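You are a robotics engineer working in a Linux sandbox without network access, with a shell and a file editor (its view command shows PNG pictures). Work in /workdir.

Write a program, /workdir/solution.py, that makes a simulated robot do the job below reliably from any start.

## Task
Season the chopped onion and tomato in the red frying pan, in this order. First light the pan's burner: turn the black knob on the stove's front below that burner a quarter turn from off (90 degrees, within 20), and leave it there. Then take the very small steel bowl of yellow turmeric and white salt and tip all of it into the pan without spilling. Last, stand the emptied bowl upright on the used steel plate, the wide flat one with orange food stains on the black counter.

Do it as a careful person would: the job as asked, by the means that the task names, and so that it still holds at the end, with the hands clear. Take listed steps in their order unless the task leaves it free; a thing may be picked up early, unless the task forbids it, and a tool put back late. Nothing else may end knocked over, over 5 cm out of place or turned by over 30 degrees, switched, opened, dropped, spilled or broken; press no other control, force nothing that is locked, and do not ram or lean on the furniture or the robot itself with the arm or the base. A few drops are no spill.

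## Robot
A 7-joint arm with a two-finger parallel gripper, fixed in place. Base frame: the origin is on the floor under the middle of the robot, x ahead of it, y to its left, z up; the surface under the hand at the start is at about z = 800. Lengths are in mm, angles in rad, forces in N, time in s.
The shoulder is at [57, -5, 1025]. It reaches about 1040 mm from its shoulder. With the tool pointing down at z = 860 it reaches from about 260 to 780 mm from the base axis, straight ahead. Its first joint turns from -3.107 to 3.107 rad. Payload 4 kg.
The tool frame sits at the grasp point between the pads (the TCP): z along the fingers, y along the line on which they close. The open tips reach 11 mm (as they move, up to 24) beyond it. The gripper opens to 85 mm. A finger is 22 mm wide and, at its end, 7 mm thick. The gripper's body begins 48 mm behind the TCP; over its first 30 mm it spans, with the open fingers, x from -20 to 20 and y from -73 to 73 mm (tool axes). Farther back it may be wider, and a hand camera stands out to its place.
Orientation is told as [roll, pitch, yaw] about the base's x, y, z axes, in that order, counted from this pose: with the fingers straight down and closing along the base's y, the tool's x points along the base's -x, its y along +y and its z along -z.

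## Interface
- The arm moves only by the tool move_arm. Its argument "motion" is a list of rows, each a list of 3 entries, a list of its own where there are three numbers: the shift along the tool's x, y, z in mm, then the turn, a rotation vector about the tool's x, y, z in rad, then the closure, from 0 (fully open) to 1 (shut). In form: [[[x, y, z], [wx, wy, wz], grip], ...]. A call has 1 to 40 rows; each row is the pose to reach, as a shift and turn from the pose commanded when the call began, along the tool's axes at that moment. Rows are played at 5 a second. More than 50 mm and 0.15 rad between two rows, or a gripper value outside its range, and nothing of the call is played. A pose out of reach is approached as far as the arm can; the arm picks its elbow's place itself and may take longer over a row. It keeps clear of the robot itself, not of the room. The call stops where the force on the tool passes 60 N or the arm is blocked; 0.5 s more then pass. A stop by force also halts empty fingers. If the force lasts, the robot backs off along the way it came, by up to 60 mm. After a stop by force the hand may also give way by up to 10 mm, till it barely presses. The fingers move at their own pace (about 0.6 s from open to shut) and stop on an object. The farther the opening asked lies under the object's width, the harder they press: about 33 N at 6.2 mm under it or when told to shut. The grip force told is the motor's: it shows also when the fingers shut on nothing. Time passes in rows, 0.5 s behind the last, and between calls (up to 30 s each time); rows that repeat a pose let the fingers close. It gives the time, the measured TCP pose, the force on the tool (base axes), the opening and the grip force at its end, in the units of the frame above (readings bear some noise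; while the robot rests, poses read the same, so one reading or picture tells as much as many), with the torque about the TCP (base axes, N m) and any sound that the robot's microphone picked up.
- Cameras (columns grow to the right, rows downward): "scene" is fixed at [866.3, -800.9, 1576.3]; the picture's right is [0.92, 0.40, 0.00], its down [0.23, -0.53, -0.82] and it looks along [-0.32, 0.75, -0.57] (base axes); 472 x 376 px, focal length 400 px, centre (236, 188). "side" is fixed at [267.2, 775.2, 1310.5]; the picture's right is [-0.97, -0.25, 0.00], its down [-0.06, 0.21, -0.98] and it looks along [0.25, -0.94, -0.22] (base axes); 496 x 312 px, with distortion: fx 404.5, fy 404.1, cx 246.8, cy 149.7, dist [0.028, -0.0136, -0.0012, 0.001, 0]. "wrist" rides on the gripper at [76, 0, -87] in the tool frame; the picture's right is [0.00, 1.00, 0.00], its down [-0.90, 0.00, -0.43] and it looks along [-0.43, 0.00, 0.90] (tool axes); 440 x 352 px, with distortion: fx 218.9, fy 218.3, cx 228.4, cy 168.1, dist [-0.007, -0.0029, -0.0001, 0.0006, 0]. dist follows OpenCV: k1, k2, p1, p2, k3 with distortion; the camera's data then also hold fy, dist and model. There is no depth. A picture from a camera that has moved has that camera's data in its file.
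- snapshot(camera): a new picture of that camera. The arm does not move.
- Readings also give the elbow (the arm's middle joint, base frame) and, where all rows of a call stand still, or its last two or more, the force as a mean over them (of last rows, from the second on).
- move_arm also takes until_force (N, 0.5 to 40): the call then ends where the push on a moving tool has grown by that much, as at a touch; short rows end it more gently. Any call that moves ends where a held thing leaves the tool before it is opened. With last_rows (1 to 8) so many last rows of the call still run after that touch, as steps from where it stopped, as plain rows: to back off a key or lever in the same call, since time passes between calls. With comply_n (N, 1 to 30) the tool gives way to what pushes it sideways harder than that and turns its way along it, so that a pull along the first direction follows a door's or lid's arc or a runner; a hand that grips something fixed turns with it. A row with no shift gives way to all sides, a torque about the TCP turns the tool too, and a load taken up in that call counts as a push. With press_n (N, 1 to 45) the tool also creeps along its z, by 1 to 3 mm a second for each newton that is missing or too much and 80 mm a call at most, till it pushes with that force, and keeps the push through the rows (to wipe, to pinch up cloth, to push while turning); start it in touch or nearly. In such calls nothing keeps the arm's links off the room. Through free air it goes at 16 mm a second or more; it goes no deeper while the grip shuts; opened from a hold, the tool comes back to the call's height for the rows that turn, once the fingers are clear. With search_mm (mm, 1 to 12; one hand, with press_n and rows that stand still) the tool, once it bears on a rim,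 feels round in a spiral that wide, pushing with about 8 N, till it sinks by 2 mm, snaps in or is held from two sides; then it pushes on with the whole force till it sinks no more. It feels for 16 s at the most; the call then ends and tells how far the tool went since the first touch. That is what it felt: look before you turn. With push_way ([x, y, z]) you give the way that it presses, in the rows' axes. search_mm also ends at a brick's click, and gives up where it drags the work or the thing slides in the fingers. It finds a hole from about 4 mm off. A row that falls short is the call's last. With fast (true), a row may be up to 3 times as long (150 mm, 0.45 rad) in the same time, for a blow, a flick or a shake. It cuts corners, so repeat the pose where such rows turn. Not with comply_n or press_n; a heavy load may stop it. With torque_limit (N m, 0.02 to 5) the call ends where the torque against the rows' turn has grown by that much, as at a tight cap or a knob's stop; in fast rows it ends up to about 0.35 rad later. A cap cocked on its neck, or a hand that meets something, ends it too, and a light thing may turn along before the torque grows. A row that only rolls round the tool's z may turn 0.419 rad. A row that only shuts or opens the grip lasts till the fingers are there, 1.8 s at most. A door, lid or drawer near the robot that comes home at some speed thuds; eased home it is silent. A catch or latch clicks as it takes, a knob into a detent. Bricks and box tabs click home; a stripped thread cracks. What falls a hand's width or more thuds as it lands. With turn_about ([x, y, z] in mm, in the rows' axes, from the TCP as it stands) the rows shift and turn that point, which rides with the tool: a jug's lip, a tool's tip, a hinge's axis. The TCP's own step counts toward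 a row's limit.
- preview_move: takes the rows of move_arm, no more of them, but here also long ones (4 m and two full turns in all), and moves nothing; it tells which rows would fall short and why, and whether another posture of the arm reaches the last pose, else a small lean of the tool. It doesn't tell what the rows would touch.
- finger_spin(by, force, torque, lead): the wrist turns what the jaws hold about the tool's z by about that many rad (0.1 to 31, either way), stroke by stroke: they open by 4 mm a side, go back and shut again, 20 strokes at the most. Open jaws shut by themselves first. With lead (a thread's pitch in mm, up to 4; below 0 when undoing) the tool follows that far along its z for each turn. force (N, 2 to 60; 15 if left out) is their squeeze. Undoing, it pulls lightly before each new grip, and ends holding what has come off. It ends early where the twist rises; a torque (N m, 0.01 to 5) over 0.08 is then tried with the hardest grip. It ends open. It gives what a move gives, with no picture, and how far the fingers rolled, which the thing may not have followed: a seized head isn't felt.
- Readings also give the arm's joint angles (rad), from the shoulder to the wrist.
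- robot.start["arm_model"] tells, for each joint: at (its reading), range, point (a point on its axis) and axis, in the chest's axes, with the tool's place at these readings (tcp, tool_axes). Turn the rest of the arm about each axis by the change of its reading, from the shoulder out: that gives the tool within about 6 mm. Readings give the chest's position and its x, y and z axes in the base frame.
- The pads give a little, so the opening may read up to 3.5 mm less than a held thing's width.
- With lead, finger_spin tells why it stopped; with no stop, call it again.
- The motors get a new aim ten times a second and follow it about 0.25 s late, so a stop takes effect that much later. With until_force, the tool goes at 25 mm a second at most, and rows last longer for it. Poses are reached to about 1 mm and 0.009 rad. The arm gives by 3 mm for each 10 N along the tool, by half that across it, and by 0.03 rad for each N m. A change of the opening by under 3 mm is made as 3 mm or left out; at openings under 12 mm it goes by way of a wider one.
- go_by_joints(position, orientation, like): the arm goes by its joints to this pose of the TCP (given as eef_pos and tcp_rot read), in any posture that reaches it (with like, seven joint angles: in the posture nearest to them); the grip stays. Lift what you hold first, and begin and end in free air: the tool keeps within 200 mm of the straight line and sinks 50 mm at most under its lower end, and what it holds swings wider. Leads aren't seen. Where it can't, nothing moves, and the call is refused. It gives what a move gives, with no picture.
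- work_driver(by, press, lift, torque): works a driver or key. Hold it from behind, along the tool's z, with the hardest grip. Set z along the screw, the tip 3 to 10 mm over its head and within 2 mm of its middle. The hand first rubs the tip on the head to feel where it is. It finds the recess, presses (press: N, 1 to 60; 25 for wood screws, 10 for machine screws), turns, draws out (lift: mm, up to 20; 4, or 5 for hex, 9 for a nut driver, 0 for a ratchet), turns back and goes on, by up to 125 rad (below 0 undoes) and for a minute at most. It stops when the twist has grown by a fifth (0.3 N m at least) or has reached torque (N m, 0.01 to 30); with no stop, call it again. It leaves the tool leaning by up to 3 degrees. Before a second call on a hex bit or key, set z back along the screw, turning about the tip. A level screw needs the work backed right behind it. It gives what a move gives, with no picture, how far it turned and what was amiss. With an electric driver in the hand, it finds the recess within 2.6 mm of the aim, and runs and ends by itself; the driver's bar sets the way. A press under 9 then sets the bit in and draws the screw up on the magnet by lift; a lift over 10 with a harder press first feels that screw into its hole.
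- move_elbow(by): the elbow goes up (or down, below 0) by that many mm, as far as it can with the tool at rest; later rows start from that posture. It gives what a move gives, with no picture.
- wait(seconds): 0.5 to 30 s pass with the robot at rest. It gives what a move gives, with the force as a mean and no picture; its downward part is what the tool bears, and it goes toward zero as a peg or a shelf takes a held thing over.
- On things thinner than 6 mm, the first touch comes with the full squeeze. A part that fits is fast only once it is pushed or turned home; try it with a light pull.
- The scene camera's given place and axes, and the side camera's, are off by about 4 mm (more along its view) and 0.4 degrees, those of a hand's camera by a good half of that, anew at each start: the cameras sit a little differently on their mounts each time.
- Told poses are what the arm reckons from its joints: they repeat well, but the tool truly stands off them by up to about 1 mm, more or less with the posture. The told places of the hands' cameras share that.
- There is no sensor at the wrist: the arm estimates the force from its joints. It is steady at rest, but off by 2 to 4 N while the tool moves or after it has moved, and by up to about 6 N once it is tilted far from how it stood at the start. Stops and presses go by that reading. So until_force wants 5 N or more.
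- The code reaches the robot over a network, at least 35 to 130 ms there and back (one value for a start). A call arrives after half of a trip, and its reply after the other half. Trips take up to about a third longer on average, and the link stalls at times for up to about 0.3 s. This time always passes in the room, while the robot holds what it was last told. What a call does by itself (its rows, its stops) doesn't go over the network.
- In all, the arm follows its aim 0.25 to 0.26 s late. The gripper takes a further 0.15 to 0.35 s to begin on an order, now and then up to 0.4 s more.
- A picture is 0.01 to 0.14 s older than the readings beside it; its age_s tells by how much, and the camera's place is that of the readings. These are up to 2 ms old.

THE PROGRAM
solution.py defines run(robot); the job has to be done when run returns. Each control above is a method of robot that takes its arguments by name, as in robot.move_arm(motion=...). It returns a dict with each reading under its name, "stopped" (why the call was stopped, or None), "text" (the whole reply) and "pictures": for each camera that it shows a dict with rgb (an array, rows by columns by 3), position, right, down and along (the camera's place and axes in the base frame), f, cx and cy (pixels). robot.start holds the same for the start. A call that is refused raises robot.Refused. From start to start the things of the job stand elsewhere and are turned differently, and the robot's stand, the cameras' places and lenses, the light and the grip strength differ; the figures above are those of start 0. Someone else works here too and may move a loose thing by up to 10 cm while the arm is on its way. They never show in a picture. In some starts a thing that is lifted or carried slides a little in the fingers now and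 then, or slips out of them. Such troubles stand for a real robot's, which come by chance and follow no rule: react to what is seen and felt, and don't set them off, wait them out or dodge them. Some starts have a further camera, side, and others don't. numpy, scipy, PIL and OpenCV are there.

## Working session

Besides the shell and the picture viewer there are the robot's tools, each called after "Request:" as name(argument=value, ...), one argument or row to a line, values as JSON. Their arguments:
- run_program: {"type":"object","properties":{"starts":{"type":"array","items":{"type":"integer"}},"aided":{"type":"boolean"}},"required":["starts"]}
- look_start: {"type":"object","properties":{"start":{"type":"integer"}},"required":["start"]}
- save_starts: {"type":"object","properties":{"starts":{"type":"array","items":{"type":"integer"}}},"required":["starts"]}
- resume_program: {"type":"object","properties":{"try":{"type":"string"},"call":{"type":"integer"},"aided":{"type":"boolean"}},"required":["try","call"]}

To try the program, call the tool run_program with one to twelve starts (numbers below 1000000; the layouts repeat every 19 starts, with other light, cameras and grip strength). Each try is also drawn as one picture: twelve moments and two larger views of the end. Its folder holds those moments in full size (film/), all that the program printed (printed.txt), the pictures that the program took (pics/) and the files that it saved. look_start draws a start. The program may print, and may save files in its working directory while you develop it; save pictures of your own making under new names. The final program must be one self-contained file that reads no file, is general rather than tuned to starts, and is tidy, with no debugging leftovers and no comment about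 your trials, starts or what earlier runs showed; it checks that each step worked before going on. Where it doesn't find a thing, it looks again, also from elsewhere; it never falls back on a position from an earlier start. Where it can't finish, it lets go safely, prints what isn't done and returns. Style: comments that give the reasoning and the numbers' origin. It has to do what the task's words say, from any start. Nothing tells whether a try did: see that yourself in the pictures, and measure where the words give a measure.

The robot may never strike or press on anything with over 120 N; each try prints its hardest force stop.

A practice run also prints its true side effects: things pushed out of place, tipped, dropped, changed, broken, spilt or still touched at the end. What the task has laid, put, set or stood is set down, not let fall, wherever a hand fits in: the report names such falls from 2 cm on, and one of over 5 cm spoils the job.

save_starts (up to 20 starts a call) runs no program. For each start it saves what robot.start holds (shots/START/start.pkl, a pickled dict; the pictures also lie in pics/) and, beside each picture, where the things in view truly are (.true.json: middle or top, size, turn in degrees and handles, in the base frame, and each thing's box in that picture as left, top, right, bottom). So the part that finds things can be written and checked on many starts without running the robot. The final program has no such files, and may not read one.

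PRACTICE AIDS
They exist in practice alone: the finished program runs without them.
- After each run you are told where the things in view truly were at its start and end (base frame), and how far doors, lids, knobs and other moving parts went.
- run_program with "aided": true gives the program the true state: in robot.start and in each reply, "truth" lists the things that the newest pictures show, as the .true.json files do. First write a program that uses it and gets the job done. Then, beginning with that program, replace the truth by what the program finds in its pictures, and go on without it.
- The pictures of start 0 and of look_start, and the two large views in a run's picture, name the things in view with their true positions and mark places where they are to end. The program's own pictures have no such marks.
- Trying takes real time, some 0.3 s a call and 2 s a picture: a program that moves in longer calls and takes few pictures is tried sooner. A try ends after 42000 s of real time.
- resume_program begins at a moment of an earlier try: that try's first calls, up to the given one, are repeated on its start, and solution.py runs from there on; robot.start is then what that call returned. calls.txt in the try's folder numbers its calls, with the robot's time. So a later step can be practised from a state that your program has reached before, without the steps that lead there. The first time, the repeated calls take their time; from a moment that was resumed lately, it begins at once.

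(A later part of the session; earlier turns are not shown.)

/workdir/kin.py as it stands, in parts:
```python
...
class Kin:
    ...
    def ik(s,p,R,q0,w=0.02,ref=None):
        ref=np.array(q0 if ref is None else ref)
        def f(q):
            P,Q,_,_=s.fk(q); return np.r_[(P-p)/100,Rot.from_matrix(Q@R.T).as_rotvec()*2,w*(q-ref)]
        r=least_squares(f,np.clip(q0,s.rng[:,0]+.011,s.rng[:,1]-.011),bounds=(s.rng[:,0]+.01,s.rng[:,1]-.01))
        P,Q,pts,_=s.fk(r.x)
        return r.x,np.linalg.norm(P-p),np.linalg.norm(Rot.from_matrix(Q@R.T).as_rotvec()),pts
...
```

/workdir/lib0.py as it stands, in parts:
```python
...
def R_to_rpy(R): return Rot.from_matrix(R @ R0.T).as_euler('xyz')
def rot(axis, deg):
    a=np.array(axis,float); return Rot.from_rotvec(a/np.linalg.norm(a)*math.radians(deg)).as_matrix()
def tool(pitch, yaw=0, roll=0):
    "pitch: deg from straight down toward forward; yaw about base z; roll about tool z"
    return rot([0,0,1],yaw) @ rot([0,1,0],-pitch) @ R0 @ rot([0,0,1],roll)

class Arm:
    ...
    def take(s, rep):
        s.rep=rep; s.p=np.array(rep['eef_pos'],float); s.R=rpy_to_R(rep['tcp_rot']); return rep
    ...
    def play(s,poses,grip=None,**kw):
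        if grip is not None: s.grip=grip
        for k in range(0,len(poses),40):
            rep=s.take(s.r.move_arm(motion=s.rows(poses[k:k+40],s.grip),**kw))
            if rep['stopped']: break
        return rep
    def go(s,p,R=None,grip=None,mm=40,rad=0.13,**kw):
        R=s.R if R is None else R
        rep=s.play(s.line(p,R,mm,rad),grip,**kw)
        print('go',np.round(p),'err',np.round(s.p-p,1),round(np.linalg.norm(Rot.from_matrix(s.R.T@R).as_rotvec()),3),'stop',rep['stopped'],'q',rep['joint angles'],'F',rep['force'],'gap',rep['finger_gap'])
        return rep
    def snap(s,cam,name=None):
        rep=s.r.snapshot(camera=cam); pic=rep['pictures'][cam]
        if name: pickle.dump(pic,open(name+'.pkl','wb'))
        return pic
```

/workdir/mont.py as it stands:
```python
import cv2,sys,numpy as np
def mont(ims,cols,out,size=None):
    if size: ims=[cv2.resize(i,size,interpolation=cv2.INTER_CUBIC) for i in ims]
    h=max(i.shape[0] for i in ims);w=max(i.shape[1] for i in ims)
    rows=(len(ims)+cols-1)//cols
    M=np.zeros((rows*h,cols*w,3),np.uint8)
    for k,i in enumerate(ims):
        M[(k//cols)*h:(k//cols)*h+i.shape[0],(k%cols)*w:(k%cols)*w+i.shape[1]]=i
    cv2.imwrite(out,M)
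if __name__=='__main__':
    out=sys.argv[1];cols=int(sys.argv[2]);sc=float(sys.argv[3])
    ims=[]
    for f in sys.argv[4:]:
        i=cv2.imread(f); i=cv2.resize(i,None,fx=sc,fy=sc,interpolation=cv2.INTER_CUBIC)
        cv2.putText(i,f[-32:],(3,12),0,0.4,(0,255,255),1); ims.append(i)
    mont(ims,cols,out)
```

Request:
run_program(
  starts=[6],
  aided=true,
)

```text
start 6: the program ran to its end; ended at 26 s after 18 calls; force stops 0; side effects: none; picture: runs/004_start6/film.png
truly, at the start (base frame, mm): left burner knob middle [607.0, 0.0, 868.0], turned to 0.0 degrees (shut 0.0, open 180.0); small steel bowl middle [671.0, -116.0, 933.0], turned -90.0 degrees; red frying pan middle [699.0, 46.0, 978.0], turned 155.0 degrees; used steel plate middle [304.0, -342.0, 811.0], turned 103.0 degrees; wooden spatula middle [350.0, 71.0, 804.0], turned -90.0 degrees
truly, at the end (base frame, mm): left burner knob middle [607.0, 0.0, 868.0], turned to -0.0 degrees (shut 0.0, open 180.0); small steel bowl middle [671.0, -116.0, 933.0], turned -90.0 degrees; red frying pan middle [711.0, 2.0, 978.0], turned 163.0 degrees; used steel plate middle [304.0, -342.0, 811.0], turned 103.0 degrees; pan support middle [776.0, 4.0, 932.0], turned -90.0 degrees; serving spoon middle [520.0, -250.0, 811.0], turned 86.0 degrees; wooden spatula middle [350.0, 71.0, 804.0], turned -90.0 degrees; right burner knob middle [607.0, -344.0, 868.0], turned to 0.0 degrees (shut 0.0, open 180.0); chilli middle [680.0, 350.0, 816.0], turned -20.0 degrees; yellow chopping board middle [750.0, 324.0, 804.0], turned -102.0 degrees; pan support middle [776.0, -340.0, 932.0], turned -90.0 degrees; chilli middle [695.0, 385.0, 816.0], turned -14.0 degrees; ginger grater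 middle [922.0, 254.0, 802.0], turned -93.0 degrees; black cooking pot middle [774.0, -357.0, 1002.0], turned -20.0 degrees
truly, parts that move: left burner knob turns from 0 (shut) to 180 (open) degrees: 0 at the start, 0 to 0 on the way, -0 at the end; right burner knob turns from 0 (shut) to 180 (open) degrees: 0 at the start, 0 to 0 on the way, 0 at the end
time_s: 5.6
eef_pos: [500.2, 0.5, 1149.8]
tcp_rot: [0.609, 0.0, -1.565]
force: [-3.0, 1.5, 1.1]
moment: [-0.27, -0.33, -0.27]
finger_gap: 85.3
finger_force: 0.0
joint angles: [1.47, -0.401, 1.011, 1.834, 0.672, 1.009, 0.962]
elbow: [52.0, -160.0, 1414.1]
chest position: [-0.2, 0.0, 1025.0]
chest axes: [[1.0, 0.0, 0.0], [0.0, 1.0, 0.0], [0.0, 0.0, 1.0]]
go [537.   0. 948.] err [ 0.7 -0.5  0.1] 0.006 stop None q [2.206, -0.4, 2.042, 2.393, 2.236, 0.438, -0.548] F [-1.1, 3.1, 0.8] gap 85.3
go [557.   0. 918.] err [-0.8 -0.1 -0.2] 0.008 stop None q [2.508, -0.429, 2.424, 2.374, 2.587, 0.433, 0.52] F [-1.4, 2.5, 0.8] gap 85.3
go [567.   0. 878.] err [0.2 0.  0. ] 0.005 stop None q [2.527, -0.677, 2.402, 2.452, 2.754, 0.812, 0.438] F [-2.1, 2.4, -0.8] gap 85.3
go [567.   0. 878.] err [-0.1  1.2  0.9] 0.004 stop None q [2.951, -0.798, 2.286, 2.012, 1.585, 1.299, 0.492] F [-1.9, 3.6, 0.1] gap 85.3
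go [557.  20. 878.] err [-0.2  2.2  3.4] 0.023 stop None q [2.908, -0.887, 2.162, 1.649, 1.194, 1.475, 0.471] F [-1.1, 6.0, 1.0] gap 85.5
go [537.   0. 928.] err [ 0.8 -3.4 -3.8] 0.024 stop None q [2.161, -0.649, 1.791, 2.155, 1.356, 0.71, 0.349] F [-1.2, 1.8, -1.4] gap 85.3
go [527.   0. 928.] err [-0.4 -0.2  0.1] 0.01 stop None q [2.281, -0.511, 2.011, 2.026, 0.878, 0.684, -0.778] F [-3.8, 2.5, -0.9] gap 85.3
go [567.   0. 888.] err [ 0.5  0.1 -0.2] 0.01 stop None q [2.22, -1.196, 1.567, 2.37, 2.112, 1.269, -1.646] F [-1.1, 0.0, 1.0] gap 85.3
go [567.   0. 878.] err [-0.8  0.3 -0.4] 0.004 stop None q [2.267, -1.328, 1.691, 2.524, 2.492, 1.466, -1.827] F [-4.3, 2.5, 0.3] gap 85.3
```

View /workdir/v/a.png

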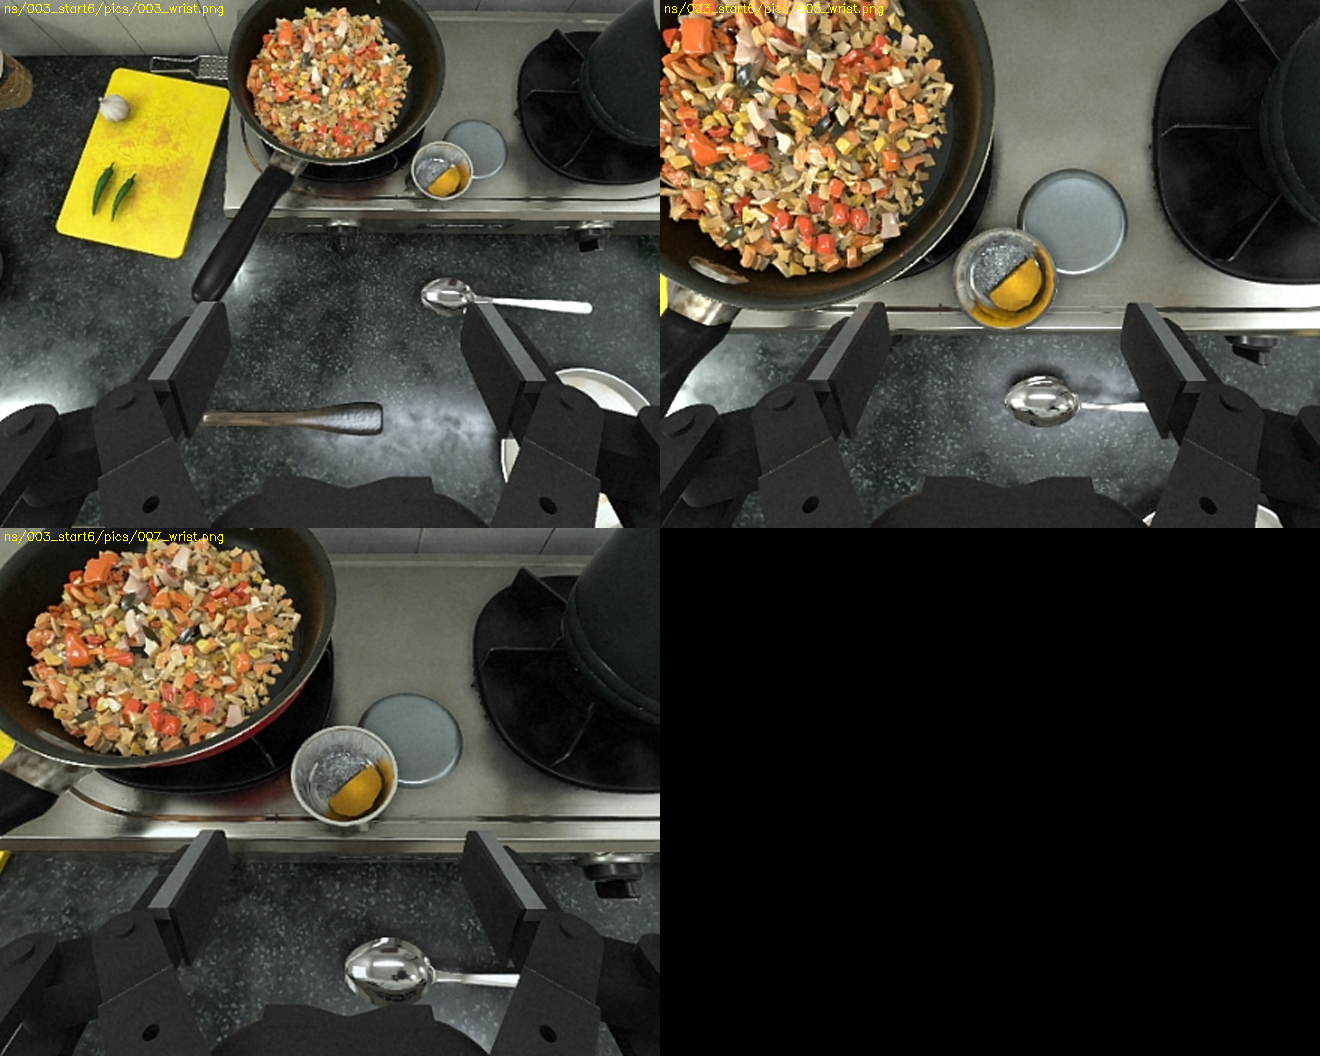

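```bash
cd /workdir; ls runs/004_start6/film runs/004_start6/pics | tr '\n' ' '; python3 mont.py v/a.png 4 1.0 $(ls runs/004_start6/pics/*wrist.png | tail -8);  python3 mont.py v/b.png 4 0.8 $(ls runs/004_start6/film/*.png | tail -8)
```

```text
runs/004_start6/film: 00_0s.png 01_0s.png 02_6s.png 03_6s.png 04_12s.png 05_12s.png 06_19s.png 07_19s.png 08_25s.png 09_25s.png 10_26s.png 11_26s.png  runs/004_start6/pics: 000_scene.json 000_scene.png 000_side.json 000_side.png 000_wrist.json 000_wrist.png 004_wrist.json 004_wrist.png 007_wrist.json 007_wrist.png 009_wrist.json 009_wrist.png 011_wrist.json 011_wrist.png 013_wrist.json 013_wrist.png 017_wrist.json 017_wrist.png 020_wrist.json 020_wrist.png 022_wrist.json 022_wrist.png 
```

View /workdir/v/a.png

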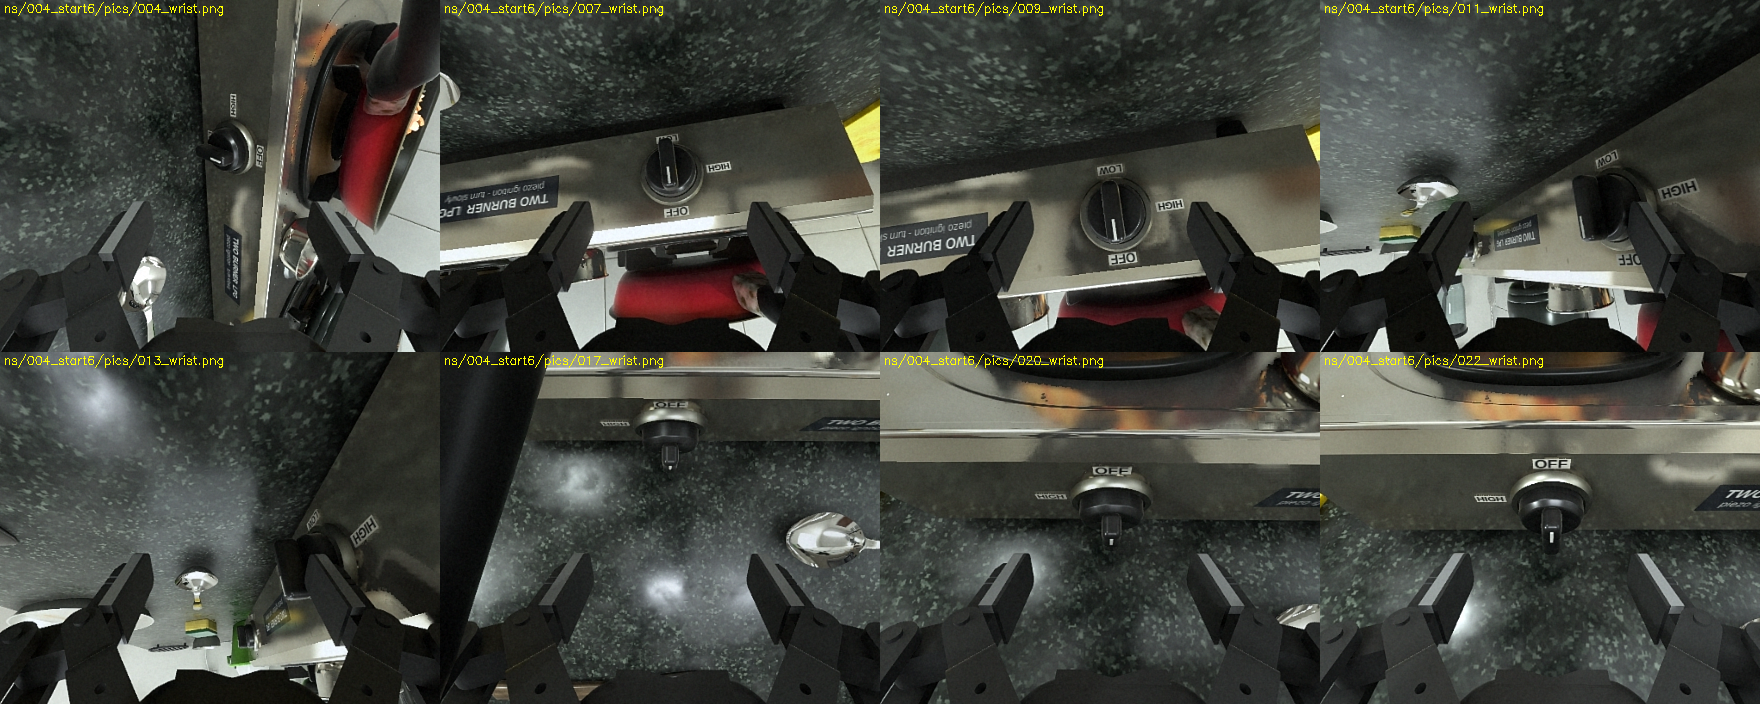

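View /workdir/v/b.png

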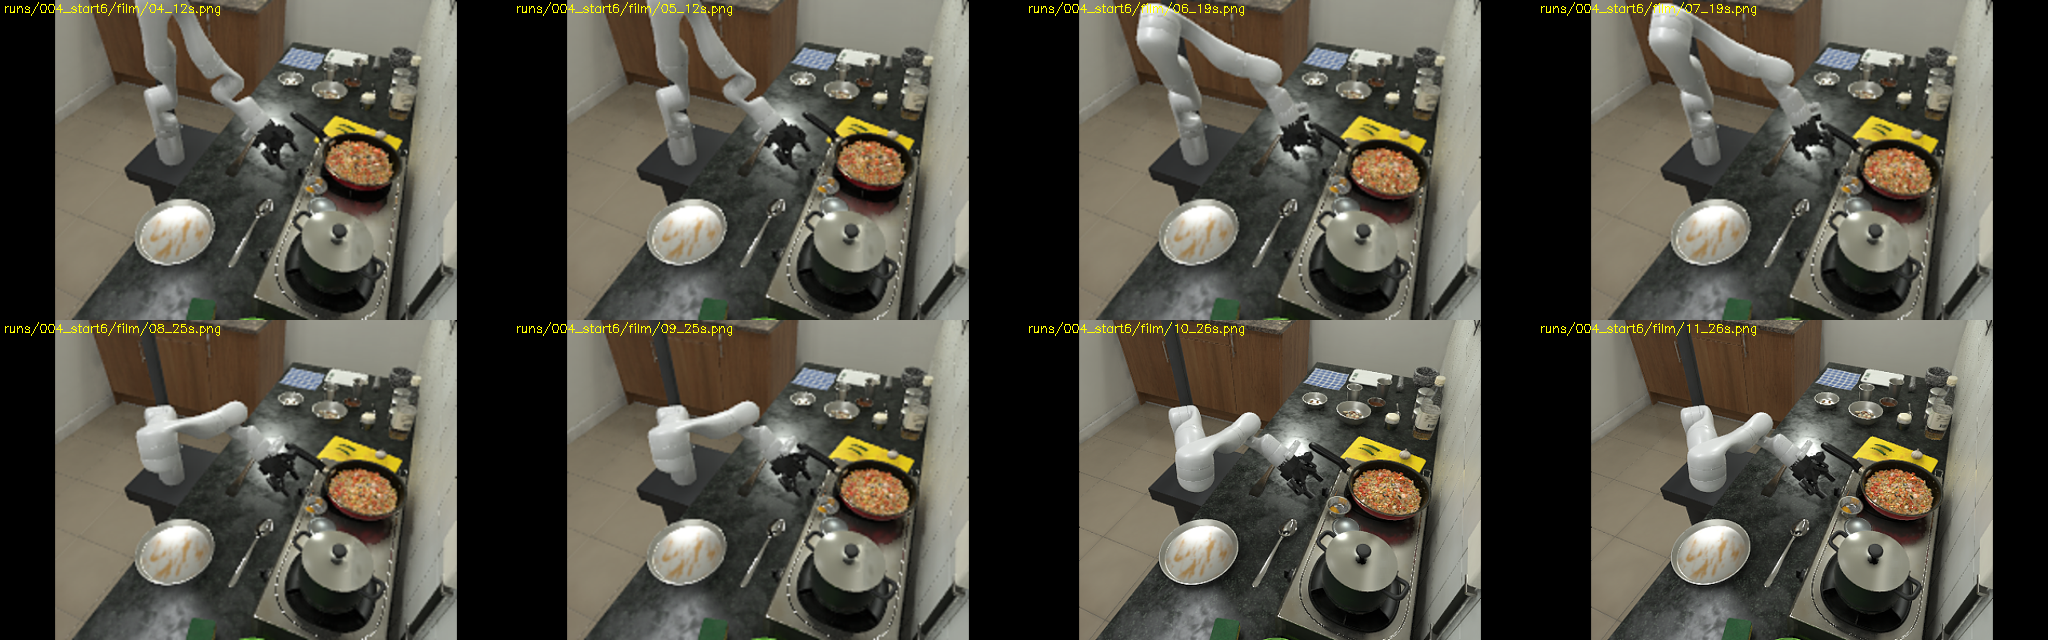

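```bash
cd /workdir; cat > cam.py <<'E'
import numpy as np, cv2, json, pickle
class Cam:
    def __init__(s,pic):
        s.rgb=pic.get('rgb'); s.c=np.array(pic['position'],float)
        s.A=np.array([pic['right'],pic['down'],pic['along']],float)
        s.f=np.array([pic['f'],pic.get('fy',pic['f'])]); s.c0=np.array([pic['cx'],pic['cy']]); s.d=np.array(pic.get('dist',[0]*5),float)
    def distort(s,x,y):
        k1,k2,p1,p2,k3=s.d; r2=np.minimum(x*x+y*y,3); g=1+r2*(k1+r2*(k2+r2*k3))
        return x*g+2*p1*x*y+p2*(r2+2*x*x), y*g+p1*(r2+2*y*y)+2*p2*x*y
    def px(s,P):
        v=(np.asarray(P,float)-s.c)@s.A.T; z=np.maximum(v[...,2],1e-3)
        return np.stack(s.distort(v[...,0]/z,v[...,1]/z),-1)*s.f+s.c0-0.5
    def ray(s,uv):
        t=(np.asarray(uv,float)+0.5-s.c0)/s.f; n=t.copy()
        for _ in range(6): n=n+t-np.stack(s.distort(n[...,0],n[...,1]),-1)
        d=np.concatenate([n,np.ones(n.shape[:-1]+(1,))],-1)@s.A
        return d/np.linalg.norm(d,axis=-1,keepdims=True)
def load(png):
    d=json.load(open(png[:-4]+'.json')); d['rgb']=cv2.imread(png)[:,:,::-1].copy(); return d
def warp(c,P):
    uv=c.px(P).astype(np.float32); return cv2.remap(c.rgb,uv[...,0],uv[...,1],cv2.INTER_CUBIC)
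E
python3 - <<'E'
from cam import *
from mont import mont
import glob
fs=sorted(glob.glob('runs/004_start6/pics/*wrist.png'))[1:]
cs=[Cam(load(f)) for f in fs]
# plane sweep: ncc between views for label patches and the pointer
def patch(x,y0,z0,h):
    y,z=np.meshgrid(y0-np.arange(-h,h,.25),z0-np.arange(-h,h,.25)); return np.stack([np.full_like(y,x),y,z],-1)
for name,y0,z0,h,idx in (('HIGH',42,868,12,[0,1,2,3,4,6,7]),('OFF',0,898,8,[0,1,2,7]),('ptr',0,878,8,[0,1,2,3,7])):
    best=[]
    for x in np.arange(575,635,.5):
        W=[warp(cs[i],patch(x,y0,z0,h)).mean(2) for i in idx]; W=[(w-w.mean())/w.std() for w in W]
        best.append((np.mean(W,0).var(),x))
    print(name,sorted(best)[-3:])
    x=max(best)[1]
ims=[]
for x in (625,582):
  for i in (1,2,7):
    im=np.clip(warp(cs[i],patch(x,0,868,60))[:,:,::-1]*1.5,0,255).astype(np.uint8)
    for k in range(0,480,40): im[k,::4]=(0,255,0); im[::4,k]=(0,255,0)
    ims.append(im)
mont(ims,3,'v/a.png')
E
```

```text
HIGH [(np.float64(0.5033685459035657), np.float64(623.5)), (np.float64(0.5354569329805356), np.float64(623.0)), (np.float64(0.5377303814996713), np.float64(622.5))]
OFF [(np.float64(0.44750005634467827), np.float64(623.0)), (np.float64(0.45187008472007606), np.float64(612.5)), (np.float64(0.4597800030251069), np.float64(623.5))]
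ptr [(np.float64(0.4854325134778803), np.float64(607.5)), (np.float64(0.48999571632595607), np.float64(606.5)), (np.float64(0.4913436076873652), np.float64(607.0))]
```

View /workdir/v/a.png

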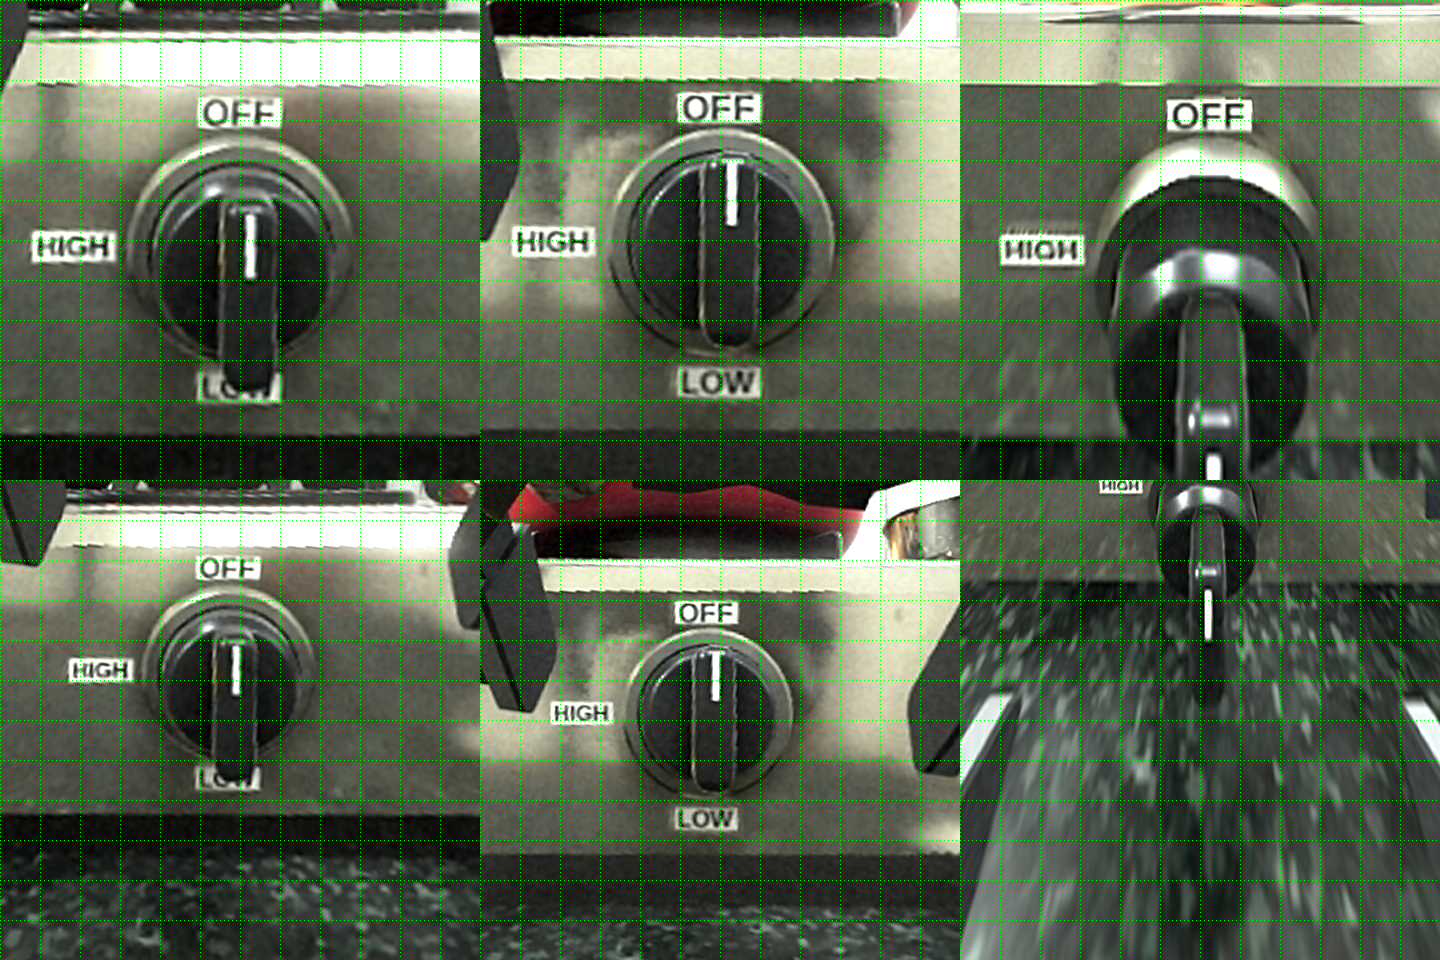

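```bash
cd /workdir; cat > e4.py <<'E'
from scipy.optimize import least_squares
E
sed -n '/^class Kin/,/^if __name__/p' kin.py | head -n -1 >> e4.py
cat >> e4.py <<'E'
TR={}
def truth(rep,name):
    for t in rep.get('truth',[]): TR[t['name']]=t
    return TR.get(name)
def joints(a,K,p,R,seed):
    q,e,er,_=K.ik(np.array(p,float),R,np.array(seed,float))
    r=a.take(a.r.go_by_joints(position=list(map(float,p)),orientation=R_to_rpy(R).tolist(),like=q.tolist()))
    print('joints',np.round(q,2),round(e,1),'->',r['joint angles'],r['time_s'])
def show(a,tag):
    r=a.rep; print(tag,r['eef_pos'],'F',r['force'],'M',r['moment'],'gap',r['finger_gap'],r['finger_force'],r['stopped'],r['joint angles'],[l for l in r['text'].split('\n') if 'sound' in l or 'hear' in l])
def run(robot):
    a=Arm(robot); K=Kin(robot.start)
    k=np.array(truth(robot.start,'left burner knob')['pivot'])+[6,0,0]
    joints(a,K,k+[-150,-40,290],tool(30,5,0),[-.3,.1,-.3,1.7,0,1,-2.9])
    a.go(k+[-110,-40,90],tool(40,5,0)); a.snap('wrist')
    a.go(k+[-90,0,40],tool(45,0,0)); a.snap('wrist')
    Rk=tool(55,0,0); G=k+[-19,0,2]-Rk@np.array([-11,0,23.])
    a.go(G+[-22,0,8],tool(50,0,0),grip=.65)
    a.go(G,Rk,mm=8); a.snap('wrist')
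    p0,Ra=a.p,a.R
    a.go(a.p,grip=1.0); show(a,'shut')
    for th0,th1 in ((0,30),(30,60),(60,75),(75,85),(85,90)):
        a.p=k+rot([-1,0,0],th0)@(p0-k); a.R=rot([-1,0,0],th0)@Ra
        a.play([(k+rot([-1,0,0],t)@(p0-k),rot([-1,0,0],t)@Ra) for t in np.arange(th0+5,th1+1,5)]); show(a,th1)
        r=robot.snapshot(camera='wrist'); print(truth(r,'left burner knob')['now'])
    a.go(a.p,grip=.75); show(a,'open')
    a.go(a.p+[-30,0,0],mm=10)
    a.go(a.p+[-10,-10,25],rot([-1,0,0],60)@tool(50),mm=10)
    a.go(k+[-90,0,40],tool(45,0,0)); r=robot.snapshot(camera='wrist'); print(truth(r,'left burner knob')['now'])
    a.go(k+[-110,-40,90],tool(40,5,0),grip=0)
    a.go(k+[-150,-40,290],tool(30,5,0))
    joints(a,K,k+[-60,-60,300],tool(35,0,180),[0,.1,0,1.7,0,1,0])
    r=robot.snapshot(camera='wrist')
    b=np.array(truth(r,'small steel bowl')['centre']); b[2]=948; print(truth(r,'small steel bowl'),truth(r,'red frying pan'))
    pan=np.array(truth(r,'red frying pan')['centre'])+87*np.array([math.cos(-.436),math.sin(-.436),0]); pan[2]=1000
    E=35; Rg=tool(90-E,25,180); t=Rg[:,2]
    a.go(b-t*70+[0,0,40],tool(45,25,180)); a.snap('wrist')
    a.go(b-t*60,Rg); a.snap('wrist')
    a.go(b+[0,0,-2]-t*4,Rg,mm=10); a.snap('wrist')
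    a.go(a.p,grip=1); show(a,'bowl'); a.snap('wrist')
    a.go(a.p+[-10,-10,30],mm=8); a.snap('wrist')
    a.go(a.p+[0,0,100],mm=15)
    a.go(pan+[0,0,90],mm=20); r=robot.snapshot(camera='wrist'); print(truth(r,'small steel bowl'))
    def pose(T):
        al=math.radians(40+25); d=np.array([math.cos(al),math.sin(al),0])
        Q=rot(np.cross([0,0,1],d),T); R=Q@Rg
        Y=rot([0,0,1],25-math.degrees(math.atan2(R[1,2],R[0,2])))
        lip=Y@Q@(d*34)
        return pan+[-lip[0],-lip[1],90+max(0,T-90)*.4], Y@R
    last=0
    for T in (30,45,60,70,80,90,100,110,120,130):
        a.play([pose(x) for x in np.arange(last+2.5,T+1,2.5)]); last=T; show(a,T)
        r=robot.snapshot(camera='wrist'); print(truth(r,'small steel bowl'))
        if T in (80,130): a.snap('side'); a.snap('scene')
    a.play([pose(x) for x in np.arange(126,-1,-3.5)]); show(a,'back'); a.snap('wrist')
E
cat lib0.py e4.py > solution.py
```

```text
(no output)
```

Request:
run_program(
  starts=[6],
  aided=true,
)

```text
start 6: the program ran to its end; ended at 88 s after 67 calls; force stops 0; side effects: spice cup is still touched; the machine was left at fault (leak stove); picture: runs/005_start6/film.png
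truly, at the start (base frame, mm): left burner knob middle [607.0, 0.0, 868.0], turned to 0.0 degrees (shut 0.0, open 180.0); small steel bowl middle [671.0, -116.0, 933.0], turned -90.0 degrees; red frying pan middle [699.0, 46.0, 978.0], turned 155.0 degrees; used steel plate middle [304.0, -342.0, 811.0], turned 103.0 degrees; wooden spatula middle [350.0, 71.0, 804.0], turned -90.0 degrees
truly, at the end (base frame, mm): left burner knob middle [607.0, 0.0, 868.0], turned to 89.7 degrees (shut 0.0, open 180.0); small steel bowl middle [767.0, -21.0, 1074.0], turned -89.0 degrees; red frying pan middle [699.0, 46.0, 978.0], turned 155.0 degrees; used steel plate middle [304.0, -342.0, 811.0], turned 103.0 degrees; pan support middle [776.0, 4.0, 932.0], turned -90.0 degrees; steel pot lid middle [774.0, -357.0, 1074.0], turned -90.0 degrees; black cooking pot middle [774.0, -357.0, 1002.0], turned -20.0 degrees; pan support middle [776.0, -340.0, 932.0], turned -90.0 degrees; serving spoon middle [520.0, -250.0, 811.0], turned 86.0 degrees; ginger grater middle [922.0, 254.0, 802.0], turned -93.0 degrees; right burner knob middle [607.0, -344.0, 868.0], turned to 0.0 degrees (shut 0.0, open 180.0); yellow chopping board middle [750.0, 324.0, 804.0], turned -102.0 degrees
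truly, parts that move: left burner knob turns from 0 (shut) to 180 (open) degrees: 0 at the start, 0 to 89.7 on the way, 89.7 at the end; right burner knob turns from 0 (shut) to 180 (open) degrees: 0 at the start, 0 to 0 on the way, 0 at the end
t': 46, 'foot_top_z': [1035.0, 1120.0]}
60 [790.1, -2.7, 1089.3] F [-1.1, 1.2, -1.3] M [0.02, -0.2, -0.35] gap 68.7 35.3 None [-0.34, 0.731, -0.513, 0.892, 0.086, 1.044, 1.969] []
{'name': 'small steel bowl', 'centre': [800.0, -10.0, 1080.0], 'size': [69.0, 67.0, 30.0], 'yaw': -2.0, 'tilt': 60, 'foot_top_z': [1033.0, 1127.0]}
70 [787.0, 2.5, 1090.2] F [-2.6, 2.7, -0.4] M [-0.25, -0.14, -0.53] gap 68.7 35.7 None [-0.417, 0.695, -0.606, 1.037, 0.112, 0.887, 2.231] []
{'name': 'small steel bowl', 'centre': [800.0, -3.0, 1083.0], 'size': [69.0, 67.0, 30.0], 'yaw': 23.0, 'tilt': 71, 'foot_top_z': [1035.0, 1131.0]}
80 [783.5, 7.7, 1089.7] F [-2.0, 1.6, 0.4] M [-0.29, -0.09, -0.45] gap 68.7 35.8 None [-0.522, 0.679, -0.723, 1.185, 0.113, 0.71, 2.457] []
{'name': 'small steel bowl', 'centre': [798.0, 4.0, 1085.0], 'size': [69.0, 67.0, 30.0], 'yaw': 47.0, 'tilt': 80, 'foot_top_z': [1037.0, 1132.0]}
90 [777.4, 9.1, 1090.1] F [-1.6, 1.4, -1.2] M [-0.02, -0.06, -0.4] gap 68.7 36.0 None [-0.644, 0.667, -0.84, 1.365, 0.106, 0.475, 2.665] []
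{'name': 'small steel bowl', 'centre': [793.0, 7.0, 1088.0], 'size': [69.0, 67.0, 30.0], 'yaw': 74.0, 'tilt': 91, 'foot_top_z': [1042.0, 1134.0]}
100 [772.3, 10.3, 1094.2] F [-1.0, 1.2, 0.5] M [-0.17, 0.03, -0.34] gap 68.7 35.8 None [-0.791, 0.726, -1.028, 1.508, 0.218, 0.265, 2.779] []
{'name': 'small steel bowl', 'centre': [788.0, 9.0, 1095.0], 'size': [69.0, 67.0, 30.0], 'yaw': 99.0, 'tilt': 101, 'foot_top_z': [1047.0, 1142.0]}
110 [767.1, 11.3, 1098.3] F [-2.2, 1.2, -1.0] M [-0.29, -0.28, -0.42] gap 68.7 35.5 None [-0.878, 0.782, -1.121, 1.637, 0.298, 0.052, 2.878] []
{'name': 'small steel bowl', 'centre': [783.0, 11.0, 1101.0], 'size': [69.0, 67.0, 30.0], 'yaw': 116.0, 'tilt': 110, 'foot_top_z': [1054.0, 1149.0]}
120 [760.7, 11.5, 1101.9] F [-1.9, 0.6, -0.3] M [-0.07, 0.01, -0.34] gap 68.7 35.8 None [-0.934, 0.85, -1.155, 1.752, 0.531, -0.187, 2.838] []
{'name': 'small steel bowl', 'centre': [775.0, 12.0, 1108.0], 'size': [69.0, 67.0, 30.0], 'yaw': 129.0, 'tilt': 121, 'foot_top_z': [1061.0, 1155.0]}
130 [755.7, 12.1, 1105.9] F [-1.4, 1.3, -2.5] M [0.04, -0.39, -0.32] gap 68.7 35.8 None [-0.915, 0.86, -1.058, 1.834, 0.682, -0.45, 2.798] []
{'name': 'small steel bowl', 'centre': [769.0, 13.0, 1114.0], 'size': [69.0, 67.0, 30.0], 'yaw': 137.0, 'tilt': 130, 'foot_top_z': [1069.0, 1158.0]}
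back [763.6, -22.1, 1090.4] F [-1.9, 1.6, -1.1] M [-0.04, -0.35, -0.5] gap 68.7 36.4 None [-0.759, 0.654, -0.848, 1.457, -0.175, 0.396, 0.812] []
```

```bash
cd /workdir; cut -c1-260 runs/005_start6/printed.txt | head -48; ls runs/005_start6/pics/*wrist.png | wc -l; python3 mont.py v/a.png 6 0.75 $(ls runs/005_start6/pics/*wrist.png | tail -n +2)
```

```text
joints [-0.38 -0.12 -0.14  1.74 -0.2   1.02 -2.76] 0.0 -> [-0.325, -0.119, -0.098, 1.744, -0.197, 1.018, -2.765] 16.2
go [513. -40. 958.] err [-0.7 -0.2  0. ] 0.009 stop None q [-0.881, 0.229, -0.763, 2.29, -0.86, 0.019, -2.019] F [-0.8, 1.0, -1.1] gap 85.3
go [533.   0. 908.] err [ 0.  -0.  -0.4] 0.002 stop None q [-0.667, 0.508, -0.869, 2.412, -0.698, -0.576, -2.342] F [-2.2, 2.4, 0.0] gap 85.3
go [557.   0. 882.] err [0.3 0.7 0. ] 0.01 stop None q [-0.565, 0.684, -0.778, 2.445, -0.475, -0.845, -2.491] F [-0.3, 2.3, 1.4] gap 29.5
go [579.   0. 874.] err [ 0.2 -0.4 -0.2] 0.007 stop None q [-0.552, 0.794, -0.761, 2.433, -0.379, -0.99, -2.513] F [-2.3, 3.4, 0.6] gap 29.5
go [579.  -0. 874.] err [-0.9  0.3  1.2] 0.002 stop None q [-0.552, 0.789, -0.763, 2.435, -0.382, -0.986, -2.513] F [-3.9, 2.6, 0.6] gap 10.8
shut [578.2, -0.1, 875.2] F [-3.9, 2.6, 0.6] M [-0.46, 0.06, -0.45] gap 10.8 35.9 None [-0.552, 0.789, -0.763, 2.435, -0.382, -0.986, -2.513] []
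30 [578.0, 3.3, 874.1] F [-3.3, 4.1, 1.9] M [-0.06, 0.04, -0.45] gap 10.8 35.7 None [-0.072, 0.81, -0.553, 2.393, -0.801, -1.297, -2.204] []
29.5
60 [578.3, 6.1, 871.8] F [-2.8, 5.2, 1.5] M [0.04, -0.28, -0.33] gap 10.8 36.0 None [0.265, 0.991, -0.37, 2.285, -1.052, -1.593, -1.943] []
59.9
75 [578.1, 6.8, 869.8] F [-4.1, 4.9, 0.2] M [0.05, -0.49, 0.01] gap 10.8 35.8 None [0.368, 1.11, -0.29, 2.218, -1.124, -1.728, -1.824] []
74.8
85 [578.0, 7.0, 868.6] F [-3.6, 3.1, 0.2] M [0.02, -0.4, 0.12] gap 10.8 35.4 None [0.466, 1.178, -0.175, 2.175, -1.175, -1.751, -1.77] []
84.7
90 [578.2, 6.8, 868.3] F [-3.8, 4.3, 1.3] M [0.13, 0.06, -0.06] gap 10.8 35.8 None [0.515, 1.213, -0.115, 2.154, -1.199, -1.752, -1.744] ['heard: click']
89.7
go [578.   7. 868.] err [ 0.4 -0.8  0.9] 0.0 stop None q [0.511, 1.211, -0.115, 2.155, -1.197, -1.752, -1.742] F [-1.9, 1.2, 0.2] gap 20.9
open [578.6, 6.0, 869.2] F [-1.9, 1.2, 0.2] M [0.14, 0.0, 0.04] gap 20.9 0.1 None [0.511, 1.211, -0.115, 2.155, -1.197, -1.752, -1.742] []
go [549.   6. 869.] err [-0.2  0.4 -0.1] 0.003 stop None q [0.593, 1.225, -0.082, 2.229, -1.272, -1.74, -1.847] F [-2.4, 0.8, 0.6] gap 20.9
go [538.  -4. 894.] err [ 0.  -0.2 -0.1] 0.008 stop None q [0.419, 0.862, -0.255, 2.349, -1.232, -1.445, -1.969] F [-1.4, 1.2, -0.6] gap 20.9
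go [533.   0. 908.] err [ 0.3 -0.6  0. ] 0.003 stop None q [-0.52, 0.435, -0.653, 2.417, -0.52, -0.499, -2.552] F [-3.1, 2.3, 0.4] gap 20.9
89.7
go [513. -40. 958.] err [ 0.1  0.8 -0.2] 0.003 stop None q [-0.911, 0.239, -0.801, 2.292, -0.487, 0.005, -2.382] F [-1.8, 1.8, 1.9] gap 85.3
go [ 473.  -40. 1158.] err [-0.6 -1.5 -0.3] 0.005 stop None q [-0.949, -0.133, -0.611, 1.73, -0.325, 1.051, -2.639] F [-0.3, 2.6, 0.4] gap 85.3
joints [-0.11  0.04  0.08  1.61 -0.14  0.9   0.24] 0.0 -> [-0.244, 0.044, -0.059, 1.604, -0.134, 0.897, 0.23] 50.1
{'name': 'small steel bowl', 'centre': [671.0, -116.0, 933.0], 'size': [69.0, 67.0, 30.0], 'yaw': -90.0, 'tilt': 1, 'foot_top_z': [917.0, 948.0]} {'name': 'red frying pan', 'centre': [699.0, 46.0, 978.0], 'size': [408.0, 234.0, 65.0], 'yaw': 155.0, 'tilt': 0, 
go [ 619. -140. 1028.] err [ 0.4 -0.3  0.7] 0.002 stop None q [-1.012, 0.476, -0.634, 1.712, -0.6, 0.618, 1.363] F [-1.0, 1.9, 0.9] gap 85.3
go [ 626. -137.  982.] err [-0.4 -0.1  0.2] 0.01 stop None q [-1.25, 0.733, -0.969, 1.873, -0.738, 0.297, 1.707] F [-1.7, 1.2, 0.3] gap 85.3
go [ 668. -117.  948.] err [ 0.5  1.  -0.7] 0.005 stop None q [-1.127, 0.86, -0.965, 1.827, -0.735, 0.166, 1.721] F [-1.3, 2.6, 0.1] gap 85.3
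go [ 668. -116.  948.] err [-0.3 -0.3  0.2] 0.002 stop None q [-1.129, 0.86, -0.965, 1.827, -0.735, 0.166, 1.721] F [-1.2, 2.4, -0.2] gap 68.7
bowl [668.2, -116.7, 947.8] F [-1.2, 2.4, -0.2] M [-0.26, -0.13, -0.54] gap 68.7 35.6 None [-1.129, 0.86, -0.965, 1.827, -0.735, 0.166, 1.721] []
go [ 658. -127.  978.] err [ 0.3 -0.3  0. ] 0.003 stop None q [-1.155, 0.771, -0.937, 1.812, -0.731, 0.269, 1.667] F [-2.3, 2.4, -0.3] gap 68.7
go [ 658. -127. 1078.] err [0.  0.2 0.2] 0.002 stop None q [-1.119, 0.541, -0.834, 1.676, -0.691, 0.539, 1.431] F [-2.6, 0.1, 0.3] gap 68.7
go [ 778.    9. 1090.] err [ 0.1  0.  -0.1] 0.002 stop None q [-0.532, 0.585, -0.553, 1.445, -0.552, 0.407, 1.042] F [-1.4, 0.7, -0.9] gap 68.7
{'name': 'small steel bowl', 'centre': [781.0, 11.0, 1075.0], 'size': [69.0, 67.0, 30.0], 'yaw': -90.0, 'tilt': 0, 'foot_top_z': [1059.0, 1090.0]}
30 [776.6, -20.8, 1090.3] F [-0.6, 0.9, -0.4] M [-0.06, -0.13, -0.15] gap 68.7 36.0 None [-0.342, 0.654, -0.358, 1.014, -0.117, 0.958, 1.173] []
{'name': 'small steel bowl', 'centre': [779.0, -26.0, 1076.0], 'size': [69.0, 67.0, 30.0], 'yaw': -62.0, 'tilt': 31, 'foot_top_z': [1040.0, 1112.0]}
45 [786.7, -13.2, 1090.1] F [-0.6, 2.0, -1.8] M [-0.22, -0.25, -0.39] gap 68.7 35.8 None [-0.304, 0.73, -0.407, 0.846, 0.012, 1.105, 1.529] []
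{'name': 'small steel bowl', 'centre': [792.0, -21.0, 1077.0], 'size': [69.0, 67.0, 30.0], 'yaw': -35.0, 'tilt': 46, 'foot_top_z': [1035.0, 1120.0]}
60 [790.1, -2.7, 1089.3] F [-1.1, 1.2, -1.3] M [0.02, -0.2, -0.35] gap 68.7 35.3 None [-0.34, 0.731, -0.513, 0.892, 0.086, 1.044, 1.969] []
{'name': 'small steel bowl', 'centre': [800.0, -10.0, 1080.0], 'size': [69.0, 67.0, 30.0], 'yaw': -2.0, 'tilt': 60, 'foot_top_z': [1033.0, 1127.0]}
70 [787.0, 2.5, 1090.2] F [-2.6, 2.7, -0.4] M [-0.25, -0.14, -0.53] gap 68.7 35.7 None [-0.417, 0.695, -0.606, 1.037, 0.112, 0.887, 2.231] []
{'name': 'small steel bowl', 'centre': [800.0, -3.0, 1083.0], 'size': [69.0, 67.0, 30.0], 'yaw': 23.0, 'tilt': 71, 'foot_top_z': [1035.0, 1131.0]}
80 [783.5, 7.7, 1089.7] F [-2.0, 1.6, 0.4] M [-0.29, -0.09, -0.45] gap 68.7 35.8 None [-0.522, 0.679, -0.723, 1.185, 0.113, 0.71, 2.457] []
{'name': 'small steel bowl', 'centre': [798.0, 4.0, 1085.0], 'size': [69.0, 67.0, 30.0], 'yaw': 47.0, 'tilt': 80, 'foot_top_z': [1037.0, 1132.0]}
90 [777.4, 9.1, 1090.1] F [-1.6, 1.4, -1.2] M [-0.02, -0.06, -0.4] gap 68.7 36.0 None [-0.644, 0.667, -0.84, 1.365, 0.106, 0.475, 2.665] []
{'name': 'small steel bowl', 'centre': [793.0, 7.0, 1088.0], 'size': [69.0, 67.0, 30.0], 'yaw': 74.0, 'tilt': 91, 'foot_top_z': [1042.0, 1134.0]}
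28
```

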